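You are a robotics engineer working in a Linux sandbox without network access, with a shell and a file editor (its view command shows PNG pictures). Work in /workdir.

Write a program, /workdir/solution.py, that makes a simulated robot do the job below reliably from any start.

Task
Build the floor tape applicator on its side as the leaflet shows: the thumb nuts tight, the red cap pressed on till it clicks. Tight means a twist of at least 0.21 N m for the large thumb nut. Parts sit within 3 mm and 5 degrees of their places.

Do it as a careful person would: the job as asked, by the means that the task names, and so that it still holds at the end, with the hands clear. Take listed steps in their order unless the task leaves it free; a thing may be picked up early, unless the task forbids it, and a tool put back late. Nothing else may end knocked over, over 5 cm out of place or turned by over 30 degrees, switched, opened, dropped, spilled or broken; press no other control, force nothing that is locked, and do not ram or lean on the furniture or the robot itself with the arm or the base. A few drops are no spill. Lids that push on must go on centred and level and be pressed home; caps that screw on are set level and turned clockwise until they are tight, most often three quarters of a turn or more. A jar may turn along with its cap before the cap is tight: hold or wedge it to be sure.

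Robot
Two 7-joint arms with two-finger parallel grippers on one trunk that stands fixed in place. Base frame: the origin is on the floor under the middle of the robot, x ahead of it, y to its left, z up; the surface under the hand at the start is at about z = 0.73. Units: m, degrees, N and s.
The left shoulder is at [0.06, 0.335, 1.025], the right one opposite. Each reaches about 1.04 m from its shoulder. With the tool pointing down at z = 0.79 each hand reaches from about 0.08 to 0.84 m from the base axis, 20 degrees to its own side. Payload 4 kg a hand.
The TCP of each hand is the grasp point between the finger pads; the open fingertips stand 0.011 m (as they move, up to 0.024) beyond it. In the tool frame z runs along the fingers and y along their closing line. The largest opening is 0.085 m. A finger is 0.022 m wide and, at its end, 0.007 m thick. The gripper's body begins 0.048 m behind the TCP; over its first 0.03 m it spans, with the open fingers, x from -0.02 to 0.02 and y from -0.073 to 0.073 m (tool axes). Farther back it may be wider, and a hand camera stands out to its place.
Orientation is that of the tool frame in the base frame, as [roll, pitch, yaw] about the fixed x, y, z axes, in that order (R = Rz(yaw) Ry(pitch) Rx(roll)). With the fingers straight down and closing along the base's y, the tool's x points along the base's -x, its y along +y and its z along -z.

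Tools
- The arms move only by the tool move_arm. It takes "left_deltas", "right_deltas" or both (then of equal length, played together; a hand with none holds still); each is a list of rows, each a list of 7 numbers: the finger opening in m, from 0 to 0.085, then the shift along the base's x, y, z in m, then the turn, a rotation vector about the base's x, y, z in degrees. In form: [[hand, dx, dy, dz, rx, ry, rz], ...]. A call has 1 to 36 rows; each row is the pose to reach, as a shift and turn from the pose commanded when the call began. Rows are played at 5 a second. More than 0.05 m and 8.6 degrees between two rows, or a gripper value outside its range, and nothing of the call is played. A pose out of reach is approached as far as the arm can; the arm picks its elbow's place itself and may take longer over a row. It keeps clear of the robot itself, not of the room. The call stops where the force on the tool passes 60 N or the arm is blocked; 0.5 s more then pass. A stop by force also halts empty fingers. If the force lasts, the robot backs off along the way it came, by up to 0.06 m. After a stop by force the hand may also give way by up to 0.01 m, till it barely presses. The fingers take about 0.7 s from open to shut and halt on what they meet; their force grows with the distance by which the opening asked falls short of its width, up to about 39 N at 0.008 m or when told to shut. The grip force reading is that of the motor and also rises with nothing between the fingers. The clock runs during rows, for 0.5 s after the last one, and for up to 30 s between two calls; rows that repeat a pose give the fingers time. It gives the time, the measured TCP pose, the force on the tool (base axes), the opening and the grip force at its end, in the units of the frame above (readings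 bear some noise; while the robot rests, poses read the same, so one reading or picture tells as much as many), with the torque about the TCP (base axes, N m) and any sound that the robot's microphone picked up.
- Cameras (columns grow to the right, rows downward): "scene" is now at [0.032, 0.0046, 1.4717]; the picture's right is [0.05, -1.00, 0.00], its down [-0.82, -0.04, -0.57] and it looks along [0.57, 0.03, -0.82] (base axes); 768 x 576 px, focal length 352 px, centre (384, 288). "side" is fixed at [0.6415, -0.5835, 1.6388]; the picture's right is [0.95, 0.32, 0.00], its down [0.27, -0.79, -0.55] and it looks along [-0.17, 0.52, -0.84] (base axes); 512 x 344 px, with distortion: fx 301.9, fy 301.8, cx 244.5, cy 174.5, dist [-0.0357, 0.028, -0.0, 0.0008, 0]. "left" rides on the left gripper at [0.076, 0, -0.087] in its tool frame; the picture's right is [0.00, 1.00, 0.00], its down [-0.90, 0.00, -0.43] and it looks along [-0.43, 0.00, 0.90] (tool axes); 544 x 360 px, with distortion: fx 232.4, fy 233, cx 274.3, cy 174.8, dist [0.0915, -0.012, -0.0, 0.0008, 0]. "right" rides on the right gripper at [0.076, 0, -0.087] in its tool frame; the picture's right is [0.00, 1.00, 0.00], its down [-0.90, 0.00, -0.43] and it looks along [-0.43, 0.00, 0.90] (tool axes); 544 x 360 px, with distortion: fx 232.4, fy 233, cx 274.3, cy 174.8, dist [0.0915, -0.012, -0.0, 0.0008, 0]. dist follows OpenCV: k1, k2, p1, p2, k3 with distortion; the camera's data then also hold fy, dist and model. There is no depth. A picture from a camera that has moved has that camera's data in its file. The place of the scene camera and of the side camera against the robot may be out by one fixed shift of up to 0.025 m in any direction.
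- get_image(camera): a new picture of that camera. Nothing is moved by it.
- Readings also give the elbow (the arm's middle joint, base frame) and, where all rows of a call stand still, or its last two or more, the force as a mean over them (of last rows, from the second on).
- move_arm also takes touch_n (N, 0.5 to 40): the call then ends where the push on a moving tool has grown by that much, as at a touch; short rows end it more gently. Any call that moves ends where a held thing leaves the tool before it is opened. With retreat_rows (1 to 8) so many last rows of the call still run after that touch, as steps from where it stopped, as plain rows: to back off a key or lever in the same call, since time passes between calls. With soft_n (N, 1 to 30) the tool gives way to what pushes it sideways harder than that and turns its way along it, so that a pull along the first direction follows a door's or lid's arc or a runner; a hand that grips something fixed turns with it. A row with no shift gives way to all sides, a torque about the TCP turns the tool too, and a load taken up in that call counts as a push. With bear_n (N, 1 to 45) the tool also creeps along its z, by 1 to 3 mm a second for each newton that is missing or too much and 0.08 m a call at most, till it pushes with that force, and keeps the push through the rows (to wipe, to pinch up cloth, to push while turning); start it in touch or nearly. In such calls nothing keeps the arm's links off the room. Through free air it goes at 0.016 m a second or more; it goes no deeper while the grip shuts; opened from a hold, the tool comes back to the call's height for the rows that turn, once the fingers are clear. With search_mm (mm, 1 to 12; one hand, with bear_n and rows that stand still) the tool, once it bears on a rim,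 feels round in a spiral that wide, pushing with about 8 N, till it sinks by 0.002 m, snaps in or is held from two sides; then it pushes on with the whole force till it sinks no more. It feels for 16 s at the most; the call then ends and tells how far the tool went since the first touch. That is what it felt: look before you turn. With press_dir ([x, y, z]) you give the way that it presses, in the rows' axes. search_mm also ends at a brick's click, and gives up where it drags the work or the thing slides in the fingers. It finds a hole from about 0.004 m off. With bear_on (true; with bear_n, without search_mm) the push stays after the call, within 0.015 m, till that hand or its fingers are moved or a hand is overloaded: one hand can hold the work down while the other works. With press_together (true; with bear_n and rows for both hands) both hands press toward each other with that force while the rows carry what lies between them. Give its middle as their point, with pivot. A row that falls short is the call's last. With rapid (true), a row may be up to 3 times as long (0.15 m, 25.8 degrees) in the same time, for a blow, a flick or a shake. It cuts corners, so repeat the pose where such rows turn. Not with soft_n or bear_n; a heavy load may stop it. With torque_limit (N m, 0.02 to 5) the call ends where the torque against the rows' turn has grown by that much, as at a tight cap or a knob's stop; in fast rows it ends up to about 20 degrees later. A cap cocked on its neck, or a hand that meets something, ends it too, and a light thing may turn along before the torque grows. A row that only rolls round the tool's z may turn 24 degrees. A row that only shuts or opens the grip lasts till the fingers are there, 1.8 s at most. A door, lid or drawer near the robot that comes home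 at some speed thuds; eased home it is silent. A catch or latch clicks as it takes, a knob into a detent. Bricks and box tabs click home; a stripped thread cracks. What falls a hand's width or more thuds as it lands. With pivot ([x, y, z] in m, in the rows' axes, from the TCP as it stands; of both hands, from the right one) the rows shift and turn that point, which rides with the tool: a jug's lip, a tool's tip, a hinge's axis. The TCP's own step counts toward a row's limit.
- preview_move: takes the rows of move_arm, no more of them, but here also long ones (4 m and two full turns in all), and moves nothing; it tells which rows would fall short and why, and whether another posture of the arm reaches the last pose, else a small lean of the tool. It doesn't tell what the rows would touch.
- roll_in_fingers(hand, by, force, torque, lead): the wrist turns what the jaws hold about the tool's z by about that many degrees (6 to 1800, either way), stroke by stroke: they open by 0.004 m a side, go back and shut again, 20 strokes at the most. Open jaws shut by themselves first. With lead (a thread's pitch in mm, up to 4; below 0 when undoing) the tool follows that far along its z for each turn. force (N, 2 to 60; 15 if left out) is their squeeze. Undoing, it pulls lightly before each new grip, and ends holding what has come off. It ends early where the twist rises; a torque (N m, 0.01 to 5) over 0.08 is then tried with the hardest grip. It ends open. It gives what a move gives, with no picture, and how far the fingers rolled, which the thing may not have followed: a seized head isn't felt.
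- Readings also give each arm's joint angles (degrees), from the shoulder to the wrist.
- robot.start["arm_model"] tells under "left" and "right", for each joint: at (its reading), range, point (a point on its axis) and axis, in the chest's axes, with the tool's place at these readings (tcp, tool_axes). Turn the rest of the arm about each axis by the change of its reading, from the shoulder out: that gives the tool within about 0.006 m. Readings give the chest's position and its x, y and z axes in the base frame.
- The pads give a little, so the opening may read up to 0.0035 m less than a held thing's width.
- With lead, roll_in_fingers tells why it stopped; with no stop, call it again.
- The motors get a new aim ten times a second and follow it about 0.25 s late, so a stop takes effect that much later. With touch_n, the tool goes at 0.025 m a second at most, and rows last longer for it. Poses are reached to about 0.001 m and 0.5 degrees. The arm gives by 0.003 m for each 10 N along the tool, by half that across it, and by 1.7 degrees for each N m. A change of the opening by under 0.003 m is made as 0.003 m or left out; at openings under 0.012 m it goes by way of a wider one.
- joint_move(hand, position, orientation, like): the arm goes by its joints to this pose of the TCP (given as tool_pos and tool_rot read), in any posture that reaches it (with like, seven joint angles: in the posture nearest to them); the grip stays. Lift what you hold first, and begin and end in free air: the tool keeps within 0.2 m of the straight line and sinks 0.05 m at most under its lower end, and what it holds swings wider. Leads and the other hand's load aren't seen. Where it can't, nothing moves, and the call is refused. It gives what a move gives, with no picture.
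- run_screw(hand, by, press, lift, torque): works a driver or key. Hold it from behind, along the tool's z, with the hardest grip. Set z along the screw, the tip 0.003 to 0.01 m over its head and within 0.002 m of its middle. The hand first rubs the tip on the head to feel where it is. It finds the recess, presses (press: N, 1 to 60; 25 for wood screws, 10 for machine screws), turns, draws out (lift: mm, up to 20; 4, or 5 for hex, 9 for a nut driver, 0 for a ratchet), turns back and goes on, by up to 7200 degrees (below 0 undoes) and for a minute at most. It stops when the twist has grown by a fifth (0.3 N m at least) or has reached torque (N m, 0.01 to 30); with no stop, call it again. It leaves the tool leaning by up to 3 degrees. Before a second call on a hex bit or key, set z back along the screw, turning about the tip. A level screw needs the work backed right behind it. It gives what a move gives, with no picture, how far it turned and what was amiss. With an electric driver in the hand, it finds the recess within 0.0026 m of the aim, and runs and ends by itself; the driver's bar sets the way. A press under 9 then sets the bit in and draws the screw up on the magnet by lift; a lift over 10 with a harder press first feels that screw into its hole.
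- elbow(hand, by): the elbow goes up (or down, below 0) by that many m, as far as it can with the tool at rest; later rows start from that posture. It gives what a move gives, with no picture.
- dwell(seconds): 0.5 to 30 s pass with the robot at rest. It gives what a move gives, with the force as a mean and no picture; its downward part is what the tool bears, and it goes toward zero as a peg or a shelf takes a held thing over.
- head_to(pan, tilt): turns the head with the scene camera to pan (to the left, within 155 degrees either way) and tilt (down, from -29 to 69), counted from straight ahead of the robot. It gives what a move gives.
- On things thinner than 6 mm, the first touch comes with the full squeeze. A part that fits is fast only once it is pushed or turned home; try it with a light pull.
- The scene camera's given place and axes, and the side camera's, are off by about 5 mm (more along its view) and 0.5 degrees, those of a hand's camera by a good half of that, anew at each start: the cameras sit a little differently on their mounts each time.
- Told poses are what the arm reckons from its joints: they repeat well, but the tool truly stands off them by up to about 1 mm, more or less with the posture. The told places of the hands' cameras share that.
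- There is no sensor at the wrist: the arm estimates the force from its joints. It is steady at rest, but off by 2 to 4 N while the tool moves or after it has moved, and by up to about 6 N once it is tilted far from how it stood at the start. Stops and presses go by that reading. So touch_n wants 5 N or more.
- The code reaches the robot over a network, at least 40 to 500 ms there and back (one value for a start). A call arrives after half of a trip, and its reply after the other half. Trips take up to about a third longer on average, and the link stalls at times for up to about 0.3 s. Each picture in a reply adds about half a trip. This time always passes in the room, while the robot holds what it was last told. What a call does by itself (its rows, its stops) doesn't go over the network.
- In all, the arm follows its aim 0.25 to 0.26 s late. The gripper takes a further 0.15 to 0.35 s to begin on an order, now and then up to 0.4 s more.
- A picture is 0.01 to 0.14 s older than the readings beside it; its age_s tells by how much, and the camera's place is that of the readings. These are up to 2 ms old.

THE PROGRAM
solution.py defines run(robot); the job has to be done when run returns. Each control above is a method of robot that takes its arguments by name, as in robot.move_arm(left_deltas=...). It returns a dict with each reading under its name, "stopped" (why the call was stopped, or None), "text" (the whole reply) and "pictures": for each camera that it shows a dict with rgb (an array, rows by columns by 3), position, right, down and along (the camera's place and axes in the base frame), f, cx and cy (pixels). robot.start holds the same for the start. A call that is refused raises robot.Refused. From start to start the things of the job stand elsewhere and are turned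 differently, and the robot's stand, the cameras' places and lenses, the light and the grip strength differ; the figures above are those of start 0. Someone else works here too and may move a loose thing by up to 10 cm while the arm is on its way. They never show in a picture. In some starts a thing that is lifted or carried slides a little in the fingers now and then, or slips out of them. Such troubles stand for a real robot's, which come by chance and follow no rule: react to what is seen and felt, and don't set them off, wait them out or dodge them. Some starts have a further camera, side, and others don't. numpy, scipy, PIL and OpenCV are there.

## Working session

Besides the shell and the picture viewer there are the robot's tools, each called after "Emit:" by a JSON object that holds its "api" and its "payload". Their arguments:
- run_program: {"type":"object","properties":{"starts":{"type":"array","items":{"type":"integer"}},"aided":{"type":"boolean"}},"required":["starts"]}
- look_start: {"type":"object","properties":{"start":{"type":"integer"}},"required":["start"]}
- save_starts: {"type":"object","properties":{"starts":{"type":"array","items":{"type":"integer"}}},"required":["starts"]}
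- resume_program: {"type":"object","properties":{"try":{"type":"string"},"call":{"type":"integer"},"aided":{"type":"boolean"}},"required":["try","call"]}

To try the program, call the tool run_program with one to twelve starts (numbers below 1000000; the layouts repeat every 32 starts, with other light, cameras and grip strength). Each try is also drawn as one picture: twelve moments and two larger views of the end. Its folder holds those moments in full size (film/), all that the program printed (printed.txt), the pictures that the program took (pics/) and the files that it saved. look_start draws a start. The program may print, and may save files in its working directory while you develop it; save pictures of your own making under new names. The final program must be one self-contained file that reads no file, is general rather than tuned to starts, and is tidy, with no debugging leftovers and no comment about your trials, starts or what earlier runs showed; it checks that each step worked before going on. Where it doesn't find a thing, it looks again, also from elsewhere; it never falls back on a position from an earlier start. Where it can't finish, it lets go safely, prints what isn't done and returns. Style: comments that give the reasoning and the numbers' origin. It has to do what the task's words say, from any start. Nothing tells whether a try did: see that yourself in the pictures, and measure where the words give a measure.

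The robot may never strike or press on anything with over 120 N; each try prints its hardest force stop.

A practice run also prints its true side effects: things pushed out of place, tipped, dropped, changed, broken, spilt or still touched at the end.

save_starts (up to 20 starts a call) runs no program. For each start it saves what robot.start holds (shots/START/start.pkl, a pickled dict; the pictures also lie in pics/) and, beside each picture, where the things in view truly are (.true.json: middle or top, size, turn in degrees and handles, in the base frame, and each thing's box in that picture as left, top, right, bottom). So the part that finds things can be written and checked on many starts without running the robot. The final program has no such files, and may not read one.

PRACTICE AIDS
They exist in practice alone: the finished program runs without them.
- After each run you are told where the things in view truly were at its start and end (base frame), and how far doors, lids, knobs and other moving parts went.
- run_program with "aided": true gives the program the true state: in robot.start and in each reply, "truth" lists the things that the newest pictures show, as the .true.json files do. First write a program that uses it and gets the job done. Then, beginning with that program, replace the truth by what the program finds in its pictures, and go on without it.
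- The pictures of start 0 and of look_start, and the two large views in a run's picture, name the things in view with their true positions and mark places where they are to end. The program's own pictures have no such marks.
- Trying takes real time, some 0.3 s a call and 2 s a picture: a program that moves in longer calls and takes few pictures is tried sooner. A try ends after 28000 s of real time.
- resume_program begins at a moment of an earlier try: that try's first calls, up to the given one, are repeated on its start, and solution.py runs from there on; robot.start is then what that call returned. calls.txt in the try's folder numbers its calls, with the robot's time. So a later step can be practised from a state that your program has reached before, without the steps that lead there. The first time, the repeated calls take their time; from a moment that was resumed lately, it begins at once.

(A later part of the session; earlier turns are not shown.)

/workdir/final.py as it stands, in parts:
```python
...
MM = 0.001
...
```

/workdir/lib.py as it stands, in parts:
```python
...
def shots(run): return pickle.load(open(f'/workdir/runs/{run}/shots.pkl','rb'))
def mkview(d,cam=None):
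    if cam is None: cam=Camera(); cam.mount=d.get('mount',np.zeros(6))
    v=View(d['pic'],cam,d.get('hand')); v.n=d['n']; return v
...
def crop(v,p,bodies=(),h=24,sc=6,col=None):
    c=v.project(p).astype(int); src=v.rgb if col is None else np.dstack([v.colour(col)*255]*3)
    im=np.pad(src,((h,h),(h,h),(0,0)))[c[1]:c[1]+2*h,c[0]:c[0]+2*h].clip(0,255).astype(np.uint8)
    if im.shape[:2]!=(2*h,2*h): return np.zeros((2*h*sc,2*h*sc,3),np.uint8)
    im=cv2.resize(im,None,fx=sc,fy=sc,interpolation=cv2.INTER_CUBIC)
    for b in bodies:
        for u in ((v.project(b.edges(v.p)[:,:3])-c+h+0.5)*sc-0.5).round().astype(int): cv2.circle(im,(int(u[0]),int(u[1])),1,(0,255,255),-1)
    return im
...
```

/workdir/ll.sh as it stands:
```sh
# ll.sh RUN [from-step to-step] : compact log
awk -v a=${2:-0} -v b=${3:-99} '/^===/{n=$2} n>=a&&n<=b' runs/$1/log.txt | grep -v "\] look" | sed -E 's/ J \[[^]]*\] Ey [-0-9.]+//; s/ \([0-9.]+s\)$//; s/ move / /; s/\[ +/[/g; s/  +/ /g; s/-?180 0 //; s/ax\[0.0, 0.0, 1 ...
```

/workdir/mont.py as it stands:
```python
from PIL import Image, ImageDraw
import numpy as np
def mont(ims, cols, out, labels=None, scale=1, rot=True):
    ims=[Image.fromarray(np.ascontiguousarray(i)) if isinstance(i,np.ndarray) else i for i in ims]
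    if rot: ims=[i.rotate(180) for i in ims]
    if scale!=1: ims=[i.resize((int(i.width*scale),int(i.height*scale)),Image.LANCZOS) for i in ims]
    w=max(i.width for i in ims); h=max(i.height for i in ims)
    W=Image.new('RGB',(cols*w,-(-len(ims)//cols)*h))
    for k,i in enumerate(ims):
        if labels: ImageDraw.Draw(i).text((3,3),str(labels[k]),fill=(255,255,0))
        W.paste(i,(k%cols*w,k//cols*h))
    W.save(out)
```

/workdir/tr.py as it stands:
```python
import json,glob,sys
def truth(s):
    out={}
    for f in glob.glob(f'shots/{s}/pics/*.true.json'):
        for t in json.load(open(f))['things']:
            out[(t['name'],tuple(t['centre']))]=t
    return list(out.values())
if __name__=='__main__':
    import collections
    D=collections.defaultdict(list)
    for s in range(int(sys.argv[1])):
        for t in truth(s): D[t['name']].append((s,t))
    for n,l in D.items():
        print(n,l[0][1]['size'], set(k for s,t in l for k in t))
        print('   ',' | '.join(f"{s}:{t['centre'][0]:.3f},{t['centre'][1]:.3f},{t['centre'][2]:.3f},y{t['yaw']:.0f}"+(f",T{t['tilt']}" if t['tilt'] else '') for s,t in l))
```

Emit:
{"api": "run_program", "payload": {"starts": [0,1,2,3,4,5], "aided": true}}

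```text
start 0: the program ran to its end; ended at 882 s after 439 calls; force stops 0; side effects: none; picture: runs/023_start0/film.png
truly, at the start (base frame, m): applicator wheel middle [0.72, 0.432, 0.743], turned -86.0 degrees; applicator wheel middle [0.682, 0.314, 0.748], turned -172.0 degrees; axle spacer middle [0.686, 0.247, 0.761], turned -58.0 degrees; pressure roller middle [0.442, -0.18, 0.777], turned 92.0 degrees; guide roller middle [0.381, -0.235, 0.777], turned 75.0 degrees; spool disc middle [0.578, -0.23, 0.75], turned -90.0 degrees; blue court tape roll middle [0.425, -0.363, 0.765], turned -4.0 degrees; spool hub middle [0.625, -0.384, 0.765], turned 79.0 degrees; applicator handle middle [0.573, 0.364, 0.777], turned -90.0 degrees; side frame middle [0.446, 0.345, 0.752], turned -90.0 degrees; steel washer middle [0.668, 0.005, 0.749], turned -90.0 degrees; steel washer middle [0.668, -0.05, 0.749], turned -90.0 degrees; steel washer middle [0.668, -0.105, 0.749], turned -90.0 degrees; large thumb nut middle [0.605, 0.039, 0.747], turned 105.0 degrees; large thumb nut middle [0.656, -0.215, 0.747], turned 109.0 degrees; large thumb nut middle [0.668, -0.301, 0.747], turned -90.0 degrees
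truly, at the end (base frame, m): applicator wheel middle [0.437, 0.099, 0.818], turned -81.0 degrees; applicator wheel middle [0.436, 0.1, 0.76], turned -164.0 degrees; axle spacer middle [0.437, 0.099, 0.789], turned -54.0 degrees; pressure roller middle [0.434, -0.08, 0.789], turned 77.0 degrees; guide roller middle [0.436, -0.005, 0.789], turned 0.0 degrees; spool disc middle [0.533, 0.006, 0.762], turned -58.0 degrees; blue court tape roll middle [0.533, 0.006, 0.781], turned 28.0 degrees; spool hub middle [0.533, 0.006, 0.801], turned 109.0 degrees; applicator handle middle [0.586, 0.162, 0.789], turned 46.0 degrees; side frame middle [0.486, 0.015, 0.83], turned -89.0 degrees; steel washer middle [0.391, 0.181, 0.741], turned 109.0 degrees; steel washer middle [0.448, -0.075, 0.836], turned -102.0 degrees; steel washer middle [0.437, 0.1, 0.835], turned 149.0 degrees; large thumb nut middle [0.605, 0.039, 0.747], turned 105.0 degrees; large thumb nut middle [0.656, -0.215, 0.747], turned 109.0 degrees; large thumb nut middle [0.668, -0.301, 0.747], turned -90.0 degrees
tape roll on S: the tape roll isn't where it was
washer on P: the right arm fell short by 10 mm and 1 degrees
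washer on P: the washer isn't on its stud
washer on P: the washer has slid too far in the fingers
washer on P: the fingers shut to 0 mm on the washer
washer on P: the fingers shut to 0 mm on the washer
washer on P: the fingers shut to 0 mm on the washer
washer on P: the fingers shut to 0 mm on the washer
washer on P: the fingers shut to 0 mm on the washer
washer on P: the fingers shut to 0 mm on the washer
washer on P: the fingers shut to 0 mm on the washer
washer on P: the fingers shut to 0 mm on the washer
Stopped: the washer couldn't be put on P. Not done: washer on P, washer on H, red cap on S, thumb nut on A, thumb nut on P, thumb nut on H

start 1: the program ran to its end; ended at 745 s after 403 calls; force stops 0; side effects: none; picture: runs/023_start1/film.png
truly, at the start (base frame, m): applicator wheel middle [0.685, 0.322, 0.748], turned 119.0 degrees; applicator wheel middle [0.653, 0.23, 0.748], turned -90.0 degrees; axle spacer middle [0.63, -0.031, 0.761], turned -165.0 degrees; pressure roller middle [0.452, -0.315, 0.777], turned -90.0 degrees; guide roller middle [0.382, -0.141, 0.777], turned -174.0 degrees; spool disc middle [0.578, -0.33, 0.75], turned -90.0 degrees; blue court tape roll middle [0.429, -0.49, 0.765], turned -19.0 degrees; spool hub middle [0.578, -0.455, 0.765], turned -90.0 degrees; applicator handle middle [0.573, 0.264, 0.777], turned -90.0 degrees; side frame middle [0.446, 0.245, 0.752], turned -90.0 degrees; steel washer middle [0.668, -0.095, 0.749], turned -90.0 degrees; steel washer middle [0.668, -0.15, 0.749], turned -90.0 degrees; steel washer middle [0.668, -0.205, 0.749], turned -90.0 degrees; large thumb nut middle [0.608, -0.075, 0.747], turned 143.0 degrees; large thumb nut middle [0.672, -0.307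, 0.747], turned 91.0 degrees; large thumb nut middle [0.694, -0.381, 0.747], turned -178.0 degrees
truly, at the end (base frame, m): applicator wheel middle [0.434, 0.002, 0.76], turned 125.0 degrees; applicator wheel middle [0.434, 0.001, 0.818], turned -93.0 degrees; axle spacer middle [0.434, 0.001, 0.789], turned 35.0 degrees; pressure roller middle [0.421, -0.178, 0.789], turned -108.0 degrees; guide roller middle [0.427, -0.103, 0.789], turned 139.0 degrees; spool disc middle [0.524, -0.098, 0.762], turned -63.0 degrees; blue court tape roll middle [0.525, -0.097, 0.781], turned 7.0 degrees; spool hub middle [0.524, -0.097, 0.801], turned 49.0 degrees; applicator handle middle [0.587, 0.055, 0.789], turned 42.0 degrees; side frame middle [0.477, -0.085, 0.83], turned -93.0 degrees; steel washer middle [0.534, 0.007, 0.835], turned 170.0 degrees; steel washer middle [0.421, -0.178, 0.835], turned -40.0 degrees; steel washer middle [0.434, 0.002, 0.835], turned 147.0 degrees; large thumb nut middle [0.608, -0.075, 0.747], turned 143.0 degrees; large thumb nut middle [0.672, -0.307, 0.747], turned 91.0 degrees; large thumb nut middle [0.694, -0.381, 0.747], turned -178.0 degrees
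red cap on S: the right arm fell short by 22 mm and 1 degrees
red cap on S: the right arm fell short by 14 mm and 1 degrees
red cap on S: the right arm fell short by 25 mm and 2 degrees
red cap on S: the right arm fell short by 7 mm and 1 degrees
red cap on S: the right arm fell short by 27 mm and 2 degrees
red cap on S: the right arm fell short by 6 mm and 0 degrees
red cap on S: the right arm fell short by 32 mm and 2 degrees
red cap on S: the base frame can't be made out
red cap on S: the base frame can't be made out
red cap on S: the base frame can't be made out
red cap on S: the base frame can't be made out
Stopped: the red cap couldn't be put on S. Not done: red cap on S, thumb nut on A, thumb nut on P, thumb nut on H

start 2: the program ran to its end; ended at 747 s after 446 calls; force stops 1, the hardest at 84 N; side effects: none; picture: runs/023_start2/film.png
truly, at the start (base frame, m): applicator wheel middle [0.603, 0.32, 0.748], turned -90.0 degrees; applicator wheel middle [0.603, 0.23, 0.748], turned -90.0 degrees; axle spacer middle [0.598, -0.028, 0.761], turned 68.0 degrees; pressure roller middle [0.377, -0.253, 0.777], turned -50.0 degrees; guide roller middle [0.367, -0.333, 0.777], turned 51.0 degrees; spool disc middle [0.528, -0.33, 0.75], turned -90.0 degrees; blue court tape roll middle [0.351, -0.513, 0.765], turned 114.0 degrees; spool hub middle [0.528, -0.455, 0.765], turned -90.0 degrees; applicator handle middle [0.523, 0.264, 0.777], turned -90.0 degrees; side frame middle [0.396, 0.245, 0.752], turned -90.0 degrees; steel washer middle [0.618, -0.095, 0.749], turned -90.0 degrees; steel washer middle [0.618, -0.15, 0.749], turned -90.0 degrees; steel washer middle [0.618, -0.205, 0.749], turned -90.0 degrees; large thumb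 nut middle [0.559, -0.16, 0.747], turned 1.0 degrees; large thumb nut middle [0.618, -0.338, 0.747], turned -90.0 degrees; large thumb nut middle [0.644, -0.462, 0.747], turned -137.0 degrees
truly, at the end (base frame, m): applicator wheel middle [0.388, 0.0, 0.76], turned -90.0 degrees; applicator wheel middle [0.387, -0.001, 0.818], turned -90.0 degrees; axle spacer middle [0.387, 0.0, 0.789], turned -52.0 degrees; pressure roller middle [0.385, -0.18, 0.789], turned -64.0 degrees; guide roller middle [0.386, -0.105, 0.789], turned 36.0 degrees; spool disc middle [0.482, -0.095, 0.762], turned -60.0 degrees; blue court tape roll middle [0.483, -0.094, 0.781], turned 160.0 degrees; spool hub middle [0.483, -0.094, 0.801], turned 80.0 degrees; applicator handle middle [0.537, 0.061, 0.789], turned 46.0 degrees; side frame middle [0.436, -0.085, 0.83], turned -89.0 degrees; steel washer middle [0.487, 0.01, 0.835], turned 174.0 degrees; steel washer middle [0.384, -0.18, 0.835], turned -37.0 degrees; steel washer middle [0.388, 0.0, 0.835], turned 150.0 degrees; large thumb nut middle [0.559, -0.16, 0.747], turned 1.0 degrees; large thumb nut middle [0.618, -0.338, 0.747], turned -90.0 degrees; large thumb nut middle [0.644, -0.462, 0.747], turned -137.0 degrees
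red cap on S: the red cap isn't on its stud
red cap on S: a finger met something beside the red cap
red cap on S: a finger met something beside the red cap
red cap on S: a finger met something beside the red cap
red cap on S: the left arm fell short by 9 mm and 1 degrees
red cap on S: the left arm fell short by 8 mm and 2 degrees
red cap on S: the left arm fell short by 11 mm and 3 degrees
red cap on S: the red cap isn't where it was
red cap on S: a finger met something beside the red cap
red cap on S: the left arm fell short by 15 mm and 5 degrees
red cap on S: the left arm was stopped: stopped in row 6 (left hand): the force on the tool passed its limit at 84 N (the readings are from after the stop); the commanded pose is now the measured one
Stopped: the red cap couldn't be put on S. Not done: red cap on S, thumb nut on A, thumb nut on P, thumb nut on H
While withdrawing: the left arm fell short by 3 mm and 5 degrees

start 3: the program ran to its end; ended at 790 s after 434 calls; force stops 0; side effects: none; picture: runs/023_start3/film.png
truly, at the start (base frame, m): applicator wheel middle [0.763, 0.321, 0.745], turned 114.0 degrees; applicator wheel middle [0.754, 0.205, 0.747], turned 15.0 degrees; axle spacer middle [0.734, 0.148, 0.761], turned -177.0 degrees; pressure roller middle [0.505, -0.308, 0.777], turned -163.0 degrees; guide roller middle [0.441, -0.157, 0.777], turned -55.0 degrees; spool disc middle [0.628, -0.33, 0.75], turned -90.0 degrees; blue court tape roll middle [0.48, -0.501, 0.765], turned -8.0 degrees; spool hub middle [0.628, -0.455, 0.765], turned -90.0 degrees; applicator handle middle [0.623, 0.264, 0.777], turned -90.0 degrees; side frame middle [0.496, 0.245, 0.752], turned -90.0 degrees; steel washer middle [0.718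, -0.095, 0.749], turned -90.0 degrees; steel washer middle [0.718, -0.15, 0.749], turned -90.0 degrees; steel washer middle [0.718, -0.205, 0.749], turned -90.0 degrees; large thumb nut middle [0.73, 0.036, 0.747], turned -150.0 degrees; large thumb nut middle [0.718, -0.338, 0.747], turned -90.0 degrees; large thumb nut middle [0.718, -0.401, 0.747], turned -90.0 degrees
truly, at the end (base frame, m): applicator wheel middle [0.49, -0.002, 0.76], turned 131.0 degrees; applicator wheel middle [0.49, -0.002, 0.818], turned 34.0 degrees; axle spacer middle [0.49, -0.002, 0.789], turned 175.0 degrees; pressure roller middle [0.491, -0.182, 0.789], turned -177.0 degrees; guide roller middle [0.491, -0.106, 0.789], turned -144.0 degrees; spool disc middle [0.587, -0.093, 0.762], turned 26.0 degrees; blue court tape roll middle [0.588, -0.093, 0.781], turned 25.0 degrees; spool hub middle [0.587, -0.093, 0.801], turned -58.0 degrees; applicator handle middle [0.637, 0.064, 0.789], turned 47.0 degrees; side frame middle [0.541, -0.085, 0.83], turned -88.0 degrees; steel washer middle [0.589, 0.011, 0.835], turned -171.0 degrees; steel washer middle [0.49, -0.181, 0.835], turned -37.0 degrees; steel washer middle [0.489, -0.002, 0.835], turned 148.0 degrees; large thumb nut middle [0.73, 0.037, 0.747], turned -150.0 degrees; large thumb nut middle [0.719, -0.337, 0.747], turned -90.0 degrees; large thumb nut middle [0.719, -0.4, 0.747], turned -90.0 degrees
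red cap on S: the right arm fell short by 24 mm and 1 degrees
red cap on S: the right arm fell short by 7 mm and 0 degrees
red cap on S: the right arm fell short by 25 mm and 1 degrees
red cap on S: the right arm fell short by 8 mm and 1 degrees
red cap on S: the right arm fell short by 25 mm and 1 degrees
red cap on S: the right arm fell short by 7 mm and 1 degrees
red cap on S: the right arm fell short by 25 mm and 1 degrees
red cap on S: the right arm fell short by 6 mm and 0 degrees
red cap on S: the right arm fell short by 25 mm and 1 degrees
red cap on S: the right arm fell short by 6 mm and 1 degrees
red cap on S: the right arm fell short by 24 mm and 1 degrees
Stopped: the red cap couldn't be put on S. Not done: red cap on S, thumb nut on A, thumb nut on P, thumb nut on H

start 4: the program ran to its end; ended at 815 s after 422 calls; force stops 2, the hardest at 63 N; side effects: none; picture: runs/023_start4/film.png
truly, at the start (base frame, m): applicator wheel middle [0.645, 0.096, 0.748], turned -3.0 degrees; applicator wheel middle [0.668, 0.289, 0.748], turned 5.0 degrees; axle spacer middle [0.684, 0.202, 0.761], turned -38.0 degrees; pressure roller middle [0.473, -0.235, 0.777], turned -90.0 degrees; guide roller middle [0.386, -0.18, 0.777], turned 105.0 degrees; spool disc middle [0.567, -0.284, 0.75], turned 85.0 degrees; blue court tape roll middle [0.391, -0.366, 0.765], turned -67.0 degrees; spool hub middle [0.578, -0.405, 0.765], turned -90.0 degrees; applicator handle middle [0.573, 0.314, 0.777], turned -90.0 degrees; side frame middle [0.446, 0.295, 0.752], turned -90.0 degrees; steel washer middle [0.668, -0.045, 0.749], turned -90.0 degrees; steel washer middle [0.668, -0.1, 0.749], turned -90.0 degrees; steel washer middle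 [0.668, -0.155, 0.749], turned -90.0 degrees; large thumb nut middle [0.684, -0.203, 0.747], turned -37.0 degrees; large thumb nut middle [0.653, -0.287, 0.747], turned -172.0 degrees; large thumb nut middle [0.668, -0.351, 0.747], turned -90.0 degrees
truly, at the end (base frame, m): applicator wheel middle [0.438, 0.05, 0.76], turned 12.0 degrees; applicator wheel middle [0.438, 0.05, 0.818], turned 16.0 degrees; axle spacer middle [0.438, 0.049, 0.789], turned -6.0 degrees; pressure roller middle [0.434, -0.13, 0.789], turned -105.0 degrees; guide roller middle [0.436, -0.055, 0.789], turned 61.0 degrees; spool disc middle [0.533, -0.044, 0.762], turned 114.0 degrees; blue court tape roll middle [0.532, -0.044, 0.781], turned -37.0 degrees; spool hub middle [0.533, -0.044, 0.801], turned -60.0 degrees; applicator handle middle [0.587, 0.111, 0.789], turned 45.0 degrees; side frame middle [0.487, -0.035, 0.83], turned -90.0 degrees; steel washer middle [0.538, 0.06, 0.835], turned 172.0 degrees; steel washer middle [0.434, -0.13, 0.835], turned -38.0 degrees; steel washer middle [0.438, 0.05, 0.835], turned 150.0 degrees; large thumb nut middle [0.684, -0.203, 0.747], turned -37.0 degrees; large thumb nut middle [0.653, -0.287, 0.747], turned -172.0 degrees; large thumb nut middle [0.668, -0.351, 0.747], turned -90.0 degrees
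red cap on S: the red cap isn't on its stud
red cap on S: the red cap isn't where it was
red cap on S: a finger met something beside the red cap
red cap on S: the left arm fell short by 13 mm and 2 degrees
red cap on S: the left arm fell short by 16 mm and 3 degrees
red cap on S: the left arm was stopped: stopped in row 9 (left hand): the arm was blocked (hand on something outside); the commanded pose is now the measured one
red cap on S: the left arm fell short by 25 mm and 5 degrees
red cap on S: the left arm was stopped: stopped in row 8 (left hand): the force on the tool passed its limit at 62 N (the readings are from after the stop); the commanded pose is now the measured one
red cap on S: the left arm fell short by 23 mm and 4 degrees
red cap on S: the left arm was stopped: stopped in row 6 (left hand): the force on the tool passed its limit at 63 N (the readings are from after the stop); the commanded pose is now the measured one
red cap on S: the left arm fell short by 39 mm and 2 degrees
Stopped: the red cap couldn't be put on S. Not done: red cap on S, thumb nut on A, thumb nut on P, thumb nut on H
While withdrawing: the left arm fell short by 38 mm and 6 degrees

start 5: the program ran to its end; ended at 922 s after 560 calls; force stops 0; side effects: none; picture: runs/023_start5/film.png
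truly, at the start (base frame, m): applicator wheel middle [0.703, 0.37, 0.748], turned -90.0 degrees; applicator wheel middle [0.774, 0.284, 0.743], turned -126.0 degrees; axle spacer middle [0.706, 0.193, 0.761], turned -78.0 degrees; pressure roller middle [0.459, -0.196, 0.777], turned -169.0 degrees; guide roller middle [0.522, -0.175, 0.777], turned -13.0 degrees; spool disc middle [0.628, -0.28, 0.75], turned -90.0 degrees; blue court tape roll middle [0.448, -0.429, 0.765], turned 57.0 degrees; spool hub middle [0.623, -0.429, 0.765], turned 127.0 degrees; applicator handle middle [0.623, 0.314, 0.777], turned -90.0 degrees; side frame middle [0.496, 0.295, 0.752], turned -90.0 degrees; steel washer middle [0.718, -0.045, 0.749], turned -90.0 degrees; steel washer middle [0.718, -0.155, 0.749], turned -90.0 degrees; large thumb nut middle [0.778, -0.336, 0.737], turned 47.0 degrees; large thumb nut middle [0.392, -0.289, 0.747], turned 169.0 degrees; large thumb nut middle [0.718, -0.289, 0.747], turned 80.0 degrees; spool cap middle [0.712, -0.396, 0.749], turned 12.0 degrees
truly, at the end (base frame, m): applicator wheel middle [0.49, 0.048, 0.76], turned -91.0 degrees; applicator wheel middle [0.49, 0.048, 0.818], turned 168.0 degrees; axle spacer middle [0.49, 0.048, 0.789], turned -61.0 degrees; pressure roller middle [0.484, -0.132, 0.789], turned 180.0 degrees; guide roller middle [0.486, -0.056, 0.789], turned -71.0 degrees; spool disc middle [0.583, -0.048, 0.762], turned -50.0 degrees; blue court tape roll middle [0.584, -0.048, 0.781], turned 40.0 degrees; spool hub middle [0.584, -0.048, 0.801], turned 157.0 degrees; applicator handle middle [0.642, 0.105, 0.789], turned 43.0 degrees; side frame middle [0.537, -0.037, 0.83], turned -90.0 degrees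; steel washer middle [0.482, -0.131, 0.835], turned -26.0 degrees; steel washer middle [0.489, 0.048, 0.835], turned 150.0 degrees; large thumb nut middle [0.778, -0.336, 0.737], turned 47.0 degrees; large thumb nut middle [0.392, -0.289, 0.747], turned 169.0 degrees; large thumb nut middle [0.718, -0.289, 0.747], turned 80.0 degrees; spool cap middle [0.58, -0.03, 0.843], turned 157.0 degrees
washer on A: the washer isn't down on its seat
red cap on S: the red cap isn't on its stud
red cap on S: the red cap isn't where it was
red cap on S: the red cap isn't where it was
red cap on S: the red cap isn't where it was
red cap on S: the red cap isn't where it was
red cap on S: the red cap isn't where it was
red cap on S: the red cap isn't where it was
red cap on S: the left arm fell short by 7 mm and 1 degrees
red cap on S: the left arm fell short by 11 mm and 1 degrees
red cap on S: the left arm fell short by 24 mm and 4 degrees
red cap on S: the left arm was stopped: stopped in row 12 (left hand): the arm was blocked (hand on something outside); the commanded pose is now the measured one
Stopped: the red cap couldn't be put on S. Not done: red cap on S, thumb nut on A, thumb nut on P, thumb nut on H
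```

```bash
cd /workdir && ./ll.sh 023_start3 13 13 | head -24; echo; ./ll.sh 023_start2 13 13 | head -75
```

```text
=== 13 red cap S call 347 t645.4
 # choose red cap [719.7 -465.2 744.6] ax[-0.08, 0.06, 0.99] right pitch 0 cost 0.94 direct True 
[348] t649.8 r [718.3 -464.4 899.8] [-180 -6 -37] F [-0.7 0.9 -1.3] Tz 0.09 g 50.8 0.0 
 # choose red cap [719.4 -464.1 748.7]  right pitch 0 cost 0.47 direct True 
[350] t652.5 r [719.2 -464.2 793. ] [-42] F [-1.8 0.9 0.2] Tz 0.18 g 31.6 0.1 
[352] t654.0 r [719.4 -463.2 785.4] [180 4 -42] F [-2.1 1.8 1.4] Tz 0.17 g 31.6 0.1 
[353] t655.8 r [718.9 -464.2 765.7] [180 4 -42] F [-1.9 0.8 1.2] Tz 0.23 g 31.6 0.1 {'touch_n': 8} 
[354] t657.8 r [719. -464.2 766.2] [180 4 -42] F [-1.8 0.9 1.2] Tz 0.21 g 20.0 27.8 
[355] t659.3 r [719.5 -464.1 778.3] [180 4 -42] F [-3.5 1.3 1.9] Tz 0.23 g 20.0 27.6 
 # take held [0.6 -0.5 28.2] ax[0.003, 0.004, -1.0]
[356] t661.5 r [719.5 -464.1 904.8] [180 4 -42] F [-1. 1.7 -0.1] Tz 0.16 g 20.0 27.6 
[357] t664.7 r [649.1 -270.5 904.7] [-178 0 43] F [-2.5 1.9 1. ] Tz 0.09 g 20.0 27.6 
[358] t667.6 r [584.7 -94.4 904.8] [120] F [-0.3 -1. -1.1] Tz 0.05 g 20.0 27.7 
 # measure_held slid[] q0.90 [0.4 -0.5 28.2] ax[-0.004, 0.003, -1.0] 
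 # track [488.7 -0. 739.7] -89.65 q0.66 
[360] t670.2 r [585.4 -94.4 880.6] [120] F [-0.8 0. -1. ] Tz 0.17 g 20.0 27.9 
 # measure_held slid[] q0.89 [1.2 -0.4 28.7] ax[-0.093, 0.003, -0.996] 
 # track [488.6 0.3 739.8] -89.53 q0.62 
[362] t672.1 r [584.6 -92.4 878.6] [180 5 120] F [-1.2 0.9 -0.6] Tz 0.18 g 20.0 28.2 
[363] t674.5 r [584.6 -92.1 871.6] [-180 5 120] F [-1. 0. 0.5] Tz 0.15 g 20.0 27.5 {'touch_n': 6} 
[364] t676.6 r [583.7 -92.7 869.9] [-180 5 120] F [-1.5 -0.5 0.7] Tz 0.21 g 20.0 27.7 {'touch_n': 6} stopped in row 5 (right hand): the force on the tool changed by as muc 
[365] t678.1 r [584.7 -92.8 870. ] [-180 5 120] F [-0.6 0. 0.7] Tz 0.28 g 28.1 0.1 
[366] t679.7 r [584.2 -92.3 901. ] [180 5 120] F [-0.5 1.3 -0.2] Tz 0.06 g 28.1 0.1 
 # track [488.8 -0.1 739.7] -89.60 q0.69 

=== 13 red cap S call 325 t538.1
 # choose red cap [320.2 -349.8 743.1] ax[0.05, 0.14, 0.99] right pitch 12 cost 2.70 direct True 
[326] t540.0 r [488.3 8.8 901.8] [180 1 -75] F [0.3 1.2 -1.2] Tz -0.03 g 30.4 0.1 
[327] t543.0 r [400.8 -176.7 901.7] [170 4 -6] F [-0.4 2.3 -0.5] Tz -0.15 g 50.4 0.0 
[328] t545.6 r [322.1 -343.5 901.6] [178 20 57] F [-0.2 1.6 -2.3] Tz -0.2 g 50.4 0.0 
 # choose red cap [320.2 -348.3 742.9] ax[0.05, 0.09, 0.99] right pitch 12 cost 2.04 direct True 
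[330] t548.7 r [324.3 -345.5 901.9] [176 16 17] F [-0.4 0.6 -0.9] Tz -0.17 g 50.4 0.1 
[331] t550.5 r [324.1 -344.6 791.5] [176 16 17] F [-0.5 0.8 -0.7] Tz -0.11 g 32.5 0.1 
[333] t551.7 r [324.6 -344.4 783.1] [177 14 18] F [0.5 1.3 -1.1] Tz -0.13 g 32.5 0.1 
[334] t553.1 r [324.4 -344.7 768.5] [177 14 18] F [0.5 1.9 -1.4] Tz 0.11 g 32.5 0.1 {'touch_n': 8} 
[335] t554.9 r [324.3 -344.7 768.5] [177 14 18] F [0.6 1.8 -1.3] Tz 0.1 g 20.0 37.0 
[336] t556.4 r [324.6 -344.8 780.7] [177 14 18] F [-0.2 0.5 -1.7] Tz -0.15 g 20.0 36.8 
 # take held [3.1 0. 32.2] ax[-0.208, 0.0, -0.978]
[337] t558.4 r [324.5 -344.4 907.9] [178 14 18] F [-0.4 -0.2 -1.8] Tz -0.15 g 20.0 37.2 
[338] t561.0 r [408.1 -209.6 907. ] [180 9 72] F [-0.3 0.5 0.7] Tz -0.16 g 20.0 36.6 
[339] t563.3 r [480.7 -91.2 907.7] [180 12 120] F [0.2 1.7 0.2] Tz -0.15 g 20.0 36.6 
 # measure_held slid[] q0.89 [-1.6 0.1 33.7] ax[0.317, 0.0, -0.948] 
 # track [388.1 -0.6 739.6] -89.62 q0.60 
[341] t564.8 r [481.2 -90.9 912.8] [180 12 120] F [-1.1 0.2 0. ] Tz -0.09 g 20.0 36.2 
[342] t566.6 r [487.8 -102.7 912.7] [180 -19 120] F [-0.7 1.3 -0.5] Tz -0.23 g 20.0 36.5 
 # measure_held slid[] q0.93 [-1.7 0. 33.7] ax[0.311, -0.0, -0.95] 
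 # track [388.3 -0.4 739.7] -89.77 q0.63 
[344] t569.0 r [487.5 -102.7 883.2] [180 -18 120] F [-1.5 1.5 0. ] Tz -0.17 g 20.0 36.5 
 # measure_held slid[] q0.82 [-5.3 0. 28.6] ax[0.73, 0.0, -0.683] 
 # track [388.4 -0.3 739.6] -89.73 q0.59 
[346] t570.5 r [488.3 -102.6 908.4] [-180 -18 120] F [-0.4 1.9 0.1] Tz -0.03 g 20.0 36.5 
[347] t572.3 r [492.9 -109.7 908.7] [-180 -47 120] F [-0.2 1.4 -0.3] Tz -0.06 g 20.0 36.7 
[348] t574.2 r elbo [492. -109.6 908.4] [-180 -47 120] F [-0.4 2.1 0.5] Tz -0.16 g 20.0 36.4 {'by': 0.3} 
 # measure_held slid[] q1.45 [-5.7 0.1 27. ] ax[0.775, -0.0, -0.632] 
 # track [388.4 -0. 739.8] -89.85 q0.63 
[350] t577.0 r [492.3 -109.7 873.5] [180 -51 120] F [0.4 1.9 -0.1] Tz 0.14 g 20.0 36.7 
 # measure_held slid[] q1.48 [-5.3 0. 27. ] ax[0.779, -0.0, -0.627] 
 # track [388.3 -0.2 739.7] -89.81 q0.63 
[352] t578.6 r [492.8 -109.6 869.9] [180 -51 120] F [1.4 1.8 1.3] Tz 0.16 g 20.0 36.5 
[353] t580.7 r [492.8 -109.6 868.4] [179 -51 121] F [0.6 1.9 1. ] Tz 0.05 g 20.0 36.7 {'touch_n': 6} stopped in row 7 (right hand): the force on the tool changed by as muc 
[354] t581.9 r [492.1 -110.5 874.2] [179 -51 121] F [0.3 1.4 0.5] Tz -0.01 g 20.0 36.5 
[355] t582.7 r [492. -110.4 874. ] [-179 -51 120] F [0.4 1.7 -1.3] Tz -0.01 g 20.0 36.7 
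 # measure_held slid[] q1.57 [-6.9 -0. 28.2] ax[0.788, -0.0, -0.616] 
 # track [388.6 -0.1 739.9] -89.83 q0.61 
[357] t584.3 r [492.5 -111.7 872.2] [-179 -52 119] F [0.5 1.4 -0.2] Tz 0.08 g 20.0 36.6 
[358] t586.5 r [493.5 -110.6 868.5] [-180 -52 120] F [0.6 1.4 1.3] Tz -0.06 g 20.0 36.8 {'touch_n': 6} stopped in row 8 (right hand): the force on the tool changed by as muc 
[359] t603.8 r [497.3 -108.6 863.5] [179 -52 120] F [1.8 6.7 8.6] Tz -0.28 g 19.5 37.1 {'bear_n': 7, 'search_mm': 4, 'press_dir': [0, 0, -1]} ['the right tool went since the first touch: [0.
[360] t605.1 r [496.8 -109.9 863.8] [180 -52 120] F [1.7 3.2 11.5] Tz -0.19 g 19.5 36.8 {'touch_n': 6} 
[361] t607.0 r [497.1 -110.4 863.8] [-180 -52 120] F [-0.7 1.9 1.8] Tz -0.16 g 28.9 0.0 
[362] t608.4 r [495.2 -111.4 893.4] [-180 -52 120] F [0.2 1.2 0.6] Tz -0.3 g 28.9 0.0 
 # track [388.2 -0.2 739.7] -89.76 q0.67 
 # on_stud 0.18
[364] t609.7 r [495.1 -111.4 899.2] [-179 -52 120] F [0.5 0.7 0.1] Tz -0.28 g 28.9 0.0 
[365] t611.9 r [489.4 -103.3 914.9] [-166 -22 87] F [0.4 2.8 -0.6] Tz -0.05 g 85.3 0.2 
[366] t614.2 r [483.9 -95. 930. ] [60] F [-0.8 2.1 -0.1] Tz -0.05 g 85.3 0.1 
 # track [388.2 -1.1 739.7] -89.68 q0.73 
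 # on_stud 0.4
[368] t617.1 r [483.5 -95.4 929.5] [-4] F [-0.1 1.2 -0.8] Tz -0.11 g 85.3 0.1 
[369] t619.3 r [483.4 -95.3 929.6] [-60] F [-2.1 1.8 -0.4] Tz -0.03 g 85.3 0.0 
[370] t621.3 r elbo [483.9 -95.4 929.7] [-60] F [-0.9 1.1 -0.3] Tz -0.13 g 85.3 0.1 {'by': 0.3} 
 # track [387.7 -0.6 739.9] -89.76 q0.70 
 # on_stud 0.35
 # look_at_seat None
!!! red cap on S: the red cap isn't on its stud
[372] t624.5 r [485.6 -95. 940.4] [14] F [-0.9 0.9 -1.4] Tz -0.13 g 85.3 0.1 
[373] t627.0 r [487. -94.8 950.2] [80] F [-0.4 2. -0.3] Tz 0.0 g 85.3 0.1 
[375] t630.2 r [487.4 -94.7 950.6] [0] F [0.6 0.9 0.4] Tz -0.07 g 85.3 0.1 
[377] t633.4 r [487.4 -94.8 950.8] [-80] F [-1.4 1. -0.5] Tz -0.08 g 85.3 0.0 
 # add_found ('red cap', False)
[379] t635.5 r [446.5 -74.1 961. ] [-90] F [0.2 1. -0.7] Tz -0.08 g 85.3 0.2 
[381] t637.9 r [536.5 -254.7 950.6] [-90] F [-1.3 2. -0.4] Tz 0.01 g 85.3 0.2 
[383] t639.9 r [536.4 -415. 950.7] [-90] F [-0.1 0.5 -0.8] Tz -0.22 g 85.3 0.0 
[385] t643.4 r [488.2 -414.1 950.2] [0] F [-1.4 2. 0.1] Tz -0.1 g 85.3 0.1 
[387] t646.8 r [428. -413.7 950.5] [90] F [-0.6 1.3 -0.3] Tz -0.08 g 85.3 0.1 
[389] t648.9 r [427.6 -253.1 949.9] [90] F [-0.8 0.8 -0.4] Tz -0.02 g 85.3 0.1 
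 # add_found ('red cap', False)
[391] t652.4 r [299.5 -379.3 1000.2] [90] F [0. 0.5 -1.2] Tz 0.05 g 85.3 0.0 
[392] t655.5 l [373.8 152. 979.9] [0] F [-1.9 0.1 1.7] Tz 0.06 g 85.3 0.0 
[393] t658.7 l [446.7 -75.2 960.4] [90] F [-1.2 0. 0.1] Tz 0.03 g 85.3 0.1 
[395] t661.0 l [537.6 105.5 950.2] [90] F [-1.3 -0.3 0.7] Tz 0.03 g 85.3 0.0 
```

```bash
cd /workdir && cat rl.py t27.py; ./ll.sh 023_start3 13 13 | sed -n 24,60p
```

```text
from lib import *
def restore(run,n):
    S=pickle.load(open(f'runs/{run}/state.pkl','rb')); st=[s for s in S.values() if s['n']==n][0]
    SH={s.name:s for s in (BASE,*RESTS)}; un=lambda t: Body(SH[t[0]],t[1],t[2])
    b=Bench(un(st['base'])); b.mat_z=st['mat_z']; b.mounted=[un(t) for t in st['mounted']]; b.loose=[un(t) for t in st['loose']]
    b.mat,b.table=st['geo'][:2]; b.bare=[s['geo'][2] for s in S.values() if s['geo'][2] is not None][0]
    b.leaflet=[Body(Shape("leaflet", solid(None, 1, 0, LEAFLET_HEIGHT, (0, -h*1e3), (0, h*1e3)), step=10),p,R) for h,p,R in st['leaf']]
    cams={}
    for h,c in zip(('left','right'),st['cams']): cams[h]=Camera(); cams[h].mount,cams[h].mat=c[:2]
    D={d['n']:d for d in shots(run)}
    return b,(lambda k:(mkview(D[k],cams[D[k]['cam']]))),D
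def tb(d,name): return [tbody(t) for t in d['truth'] if name in t['name']]
from rl import *
import sys
# held/seat crops: run, shot numbers
def notes(d,k): return [x[k] for x in d.get('notes',[]) if k in x]
SH={s.name:s for s in (BASE,*RESTS,*STUD_SHAPES.values())}
ims=[];lab=[]
for spec in sys.argv[2:]:
    run,ns=spec.split(':'); D={d['n']:d for d in shots(run)}
    for n in map(int,ns.split(',')):
        d=D[n]; v=mkview(d); H=[Body(SH[t[0]],t[1],t[2]) for t in notes(d,'held')]
        if not H: H=[Body(SH[t[0]],t[1],t[2]) for o in notes(d,'others') for t in o]
        h=int(sys.argv[1]); ims.append(crop(v,H[0].middle if H else d['hand'][0]+0.02*d['hand'][1][:,2],H[:1],h,max(1,160//h))); lab.append(n)
mont(ims,4,'v/a.png',lab)
 # track [488.8 -0.1 739.7] -89.60 q0.69 
 # on_stud 1.31
 # look_at_seat (array([0.4, -0.6, -0.7]), '')
[368] t682.7 r [585.1 -94.2 900. ] [84] F [0.6 1.2 -0.1] Tz 0.17 g 0.0 22.0 
 # track [488.2 0. 739.5] -89.64 q0.71 
[370] t684.3 r [584.5 -94. 890.4] [84] F [-0.4 -0.6 1.4] Tz 0.22 g 0.0 21.9 
[371] t686.9 r [584.3 -93.9 876.7] [84] F [-1. 0.7 4. ] Tz 0.24 g 0.0 17.5 {'touch_n': 6} 
[372] t689.3 r [584.8 -93.7 876.2] [179 0 84] F [-5. -0.8 20.6] Tz 0.21 g 0.0 17.9 {'bear_n': 20} 
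[373] t691.6 r [586.4 -93.8 875.3] [179 0 84] F [-6.1 -3.7 31.8] Tz 0.24 g 0.0 17.6 {'bear_n': 32} ['heard: snap']
[374] t694.0 r [588.6 -93.7 875.2] [178 0 84] F [-7. -5.7 44.1] Tz 0.12 g 0.0 18.5 {'bear_n': 45} 
[375] t695.0 r [584.4 -93.6 875.7] [84] F [-3.4 1.2 9.2] Tz 0.04 g 0.0 18.2 
!!! red cap on S: the right arm fell short by 24 mm and 1 degrees
[376] t696.8 r [584.3 -94. 875.9] [84] F [-1.4 2. -0.3] Tz 0.09 g 10.0 0.1 
[377] t697.8 r [584.7 -94.6 892.9] [84] F [-1. 0.2 -0.3] Tz 0.19 g 10.0 0.1 
!!! red cap on S: the right arm fell short by 7 mm and 0 degrees
[378] t698.7 r [584.6 -94.7 899.7] [84] F [-0.8 -0.2 -1.2] Tz 0.09 g 10.0 0.1 
[379] t700.2 r [583.7 -93.8 899.8] [84] F [-0.7 0.1 -1. ] Tz 0.11 g 0.0 23.1 
 # track [488.5 -0.2 739.5] -89.39 q0.71 
[381] t701.8 r [584.6 -93.4 891.2] [84] F [-0.1 -1. -0.7] Tz 0.12 g 0.0 22.2 
[382] t704.4 r [584.5 -93.9 875.5] [84] F [-0.5 -0.5 -0.3] Tz 0.11 g 0.0 22.6 {'touch_n': 6} 
[383] t706.7 r [584.8 -93.8 875.3] [84] F [-5.6 -4.3 20.1] Tz 0.06 g 0.0 18.4 {'bear_n': 20} 
[384] t709.1 r [586.9 -94. 875.2] [179 0 84] F [-6.2 -5.9 31.8] Tz 0.23 g 0.0 18.5 {'bear_n': 32} 
[385] t711.5 r [589.4 -93.8 875.1] [179 0 84] F [-5.5 -7.8 44.1] Tz 0.01 g 0.0 17.1 {'bear_n': 45} 
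[386] t712.4 r [585.2 -93.9 875.5] [84] F [0.7 -2.6 9.1] Tz 0.15 g 0.0 18.1 
!!! red cap on S: the right arm fell short by 25 mm and 1 degrees
[387] t714.4 r [584.9 -93.9 875.9] [84] F [0.6 -1.5 -0.5] Tz -0.03 g 10.0 0.0 
[388] t715.4 r [584.3 -93.9 891.5] [84] F [0.9 -0.7 -1.3] Tz 0.15 g 10.0 0.1 
!!! red cap on S: the right arm fell short by 8 mm and 1 degrees
[389] t716.4 r [584.2 -94. 900.5] [84] F [0.2 1.1 -1.6] Tz 0.02 g 10.0 0.1 
[390] t717.8 r [584.3 -93.7 900.9] [84] F [-0.4 1.2 -1.5] Tz 0.07 g 0.0 23.5 
 # track [488.7 -0.4 739.6] -89.17 q0.69 
[392] t719.4 r [585.2 -94.3 891.7] [84] F [-0.3 -0.6 -1.4] Tz 0.18 g 0.0 22.9 
[393] t722.0 r [584.9 -94.1 875.9] [84] F [-1. -0.6 0. ] Tz 0.08 g 0.0 22.8 {'touch_n': 6} 
[394] t724.4 r [585.5 -93.7 875.3] [179 0 84] F [-5.5 -3.3 19.2] Tz 0.18 g 0.0 17.9 {'bear_n': 20} 
[395] t726.7 r [587.4 -93.9 875.1] [179 0 84] F [-7.1 -6.1 31.7] Tz 0.14 g 0.0 18.0 {'bear_n': 32} 
[396] t729.1 r [590.5 -93.9 875.2] [178 0 84] F [-6.6 -7.6 44.9] Tz 0.2 g 0.0 17.7 {'bear_n': 45} 
[397] t730.1 r [586. -93.9 875.3] [179 0 84] F [-1.8 -1.8 11.4] Tz 0.06 g 0.0 17.6 
```

```bash
cd /workdir && export OMP_NUM_THREADS=1 && cat lib.py && cat > t29.py <<'E'
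from rl import *
import sys
# crops round a point: H run:n@x,y,z ...
ims=[];lab=[]
h=int(sys.argv[1])
for spec in sys.argv[2:]:
    run,r=spec.split(':'); D={d['n']:d for d in shots(run)}
    for item in r.split('/'):
        n,*at=item.split('@'); d=D[int(n)]; v=mkview(d)
        p=np.array(eval(at[0]))*MM if at else d['hand'][0]+0.02*d['hand'][1][:,2]
        ims.append(crop(v,p,[],h,max(1,160//h))); lab.append(n)
mont(ims,4,'v/a.png',lab)
E
python3 t29.py 40 023_start3:349@719,-464,749/351@719,-464,749/359/361 023_start2:329@320,-348,749/332@320,-348,749/340/345 023_start3:367@584,-94,845/380@584,-94,845 023_start2:349/356
```

```text
import pickle,time,glob,os
exec(''.join(open(f).read() for f in sorted(glob.glob('/workdir/src/[a-g]_*.py'))))
np.set_printoptions(precision=2,suppress=True,linewidth=200)
from mont import mont
def shots(run): return pickle.load(open(f'/workdir/runs/{run}/shots.pkl','rb'))
def mkview(d,cam=None):
    if cam is None: cam=Camera(); cam.mount=d.get('mount',np.zeros(6))
    v=View(d['pic'],cam,d.get('hand')); v.n=d['n']; return v
def draw(v,bodies,scale=1,box=None):
    im=cv2.resize(v.rgb.clip(0,255).astype(np.uint8),None,fx=scale,fy=scale,interpolation=cv2.INTER_CUBIC)
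    for b in bodies:
        for u in (v.project(b.edges(v.p)[:,:3])+0.5)*scale-0.5:
            if 0<=u[0]<im.shape[1]-1 and 0<=u[1]<im.shape[0]-1: im[int(u[1]+.5),int(u[0]+.5)]=(0,255,255)
    if box is not None:
        c=(v.project(box[0])*scale).astype(int); h=box[1]; im=np.pad(im,((h,h),(h,h),(0,0))); c=np.clip(c,0,[im.shape[1]-2*h,im.shape[0]-2*h]); im=im[c[1]:c[1]+2*h,c[0]:c[0]+2*h]
    return im
import json
from tr import truth as _truth
NAMES={'applicator wheel':WHEEL,'axle spacer':SPACER,'pressure roller':PRESSURE,'guide roller':GUIDE,'spool disc':DISC,'blue court tape roll':TAPE,'spool hub':HUB,'applicator handle':HANDLE,'side frame':FRAME,'steel washer':WASHER,'large thumb nut':NUT,'spool cap':CAP}
def tbody(t):
    sh=NAMES.get(t['name'])
    if sh is None: return None
    R=spin(t['yaw'])
    if t.get('tilt'): R=turn([0,t['tilt'],0])@R
    return Body(sh,np.array(t['centre'])-R@sh.middle,R)
def tthings(s):
    T=[]
    for d in shots(RUNS[s])[::-1]:
        for t in d['truth'] or []:
            if not any(o['name']==t['name'] and length(np.array(o['centre'])-t['centre'])<0.02 for o in T): T.append(t)
    for t in _truth(s):
        if not any(o['name']==t['name'] and length(np.array(o['centre'])-t['centre'])<0.02 for o in T): T.append(t)
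    return T
def tbodies(s):
    out=[b for b in map(tbody,tthings(s)) if b]
    sf=[b for b in out if b.shape is FRAME][0]
    return out+[Body(BASE,at_height(sf.middle-[0.0075,0.2452,0],0.74),spin(-90))]
RUNS={s:f'011_start{s}' for s in (1,2,4,5,6,7,10,14,11)}; RUNS.update({8:'012_start8',9:'012_start9'})
def survey_views(s):
    S=shots(RUNS[s]); out={}
    for h in('left','right'):
        L=[d for d in S if d['cam']==h]
        if len(L)<6: continue
        c=Camera(); c.mount=L[-1]['mount']; out[h]=[mkview(d,c) for d in L]
    return out
def crop(v,p,bodies=(),h=24,sc=6,col=None):
    c=v.project(p).astype(int); src=v.rgb if col is None else np.dstack([v.colour(col)*255]*3)
    im=np.pad(src,((h,h),(h,h),(0,0)))[c[1]:c[1]+2*h,c[0]:c[0]+2*h].clip(0,255).astype(np.uint8)
    if im.shape[:2]!=(2*h,2*h): return np.zeros((2*h*sc,2*h*sc,3),np.uint8)
    im=cv2.resize(im,None,fx=sc,fy=sc,interpolation=cv2.INTER_CUBIC)
    for b in bodies:
        for u in ((v.project(b.edges(v.p)[:,:3])-c+h+0.5)*sc-0.5).round().astype(int): cv2.circle(im,(int(u[0]),int(u[1])),1,(0,255,255),-1)
    return im
def setup(s):
    V=survey_views(s); B=tbodies(s)
    be=Bench(calibrate(V['left'][0].camera,V['left'][:5],B[-1])[0])
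    for h in V: be.learn_mat_colour(V[h][:5])
    views=sum(V.values(),[]); be.map_table(views); return be,views,B
```

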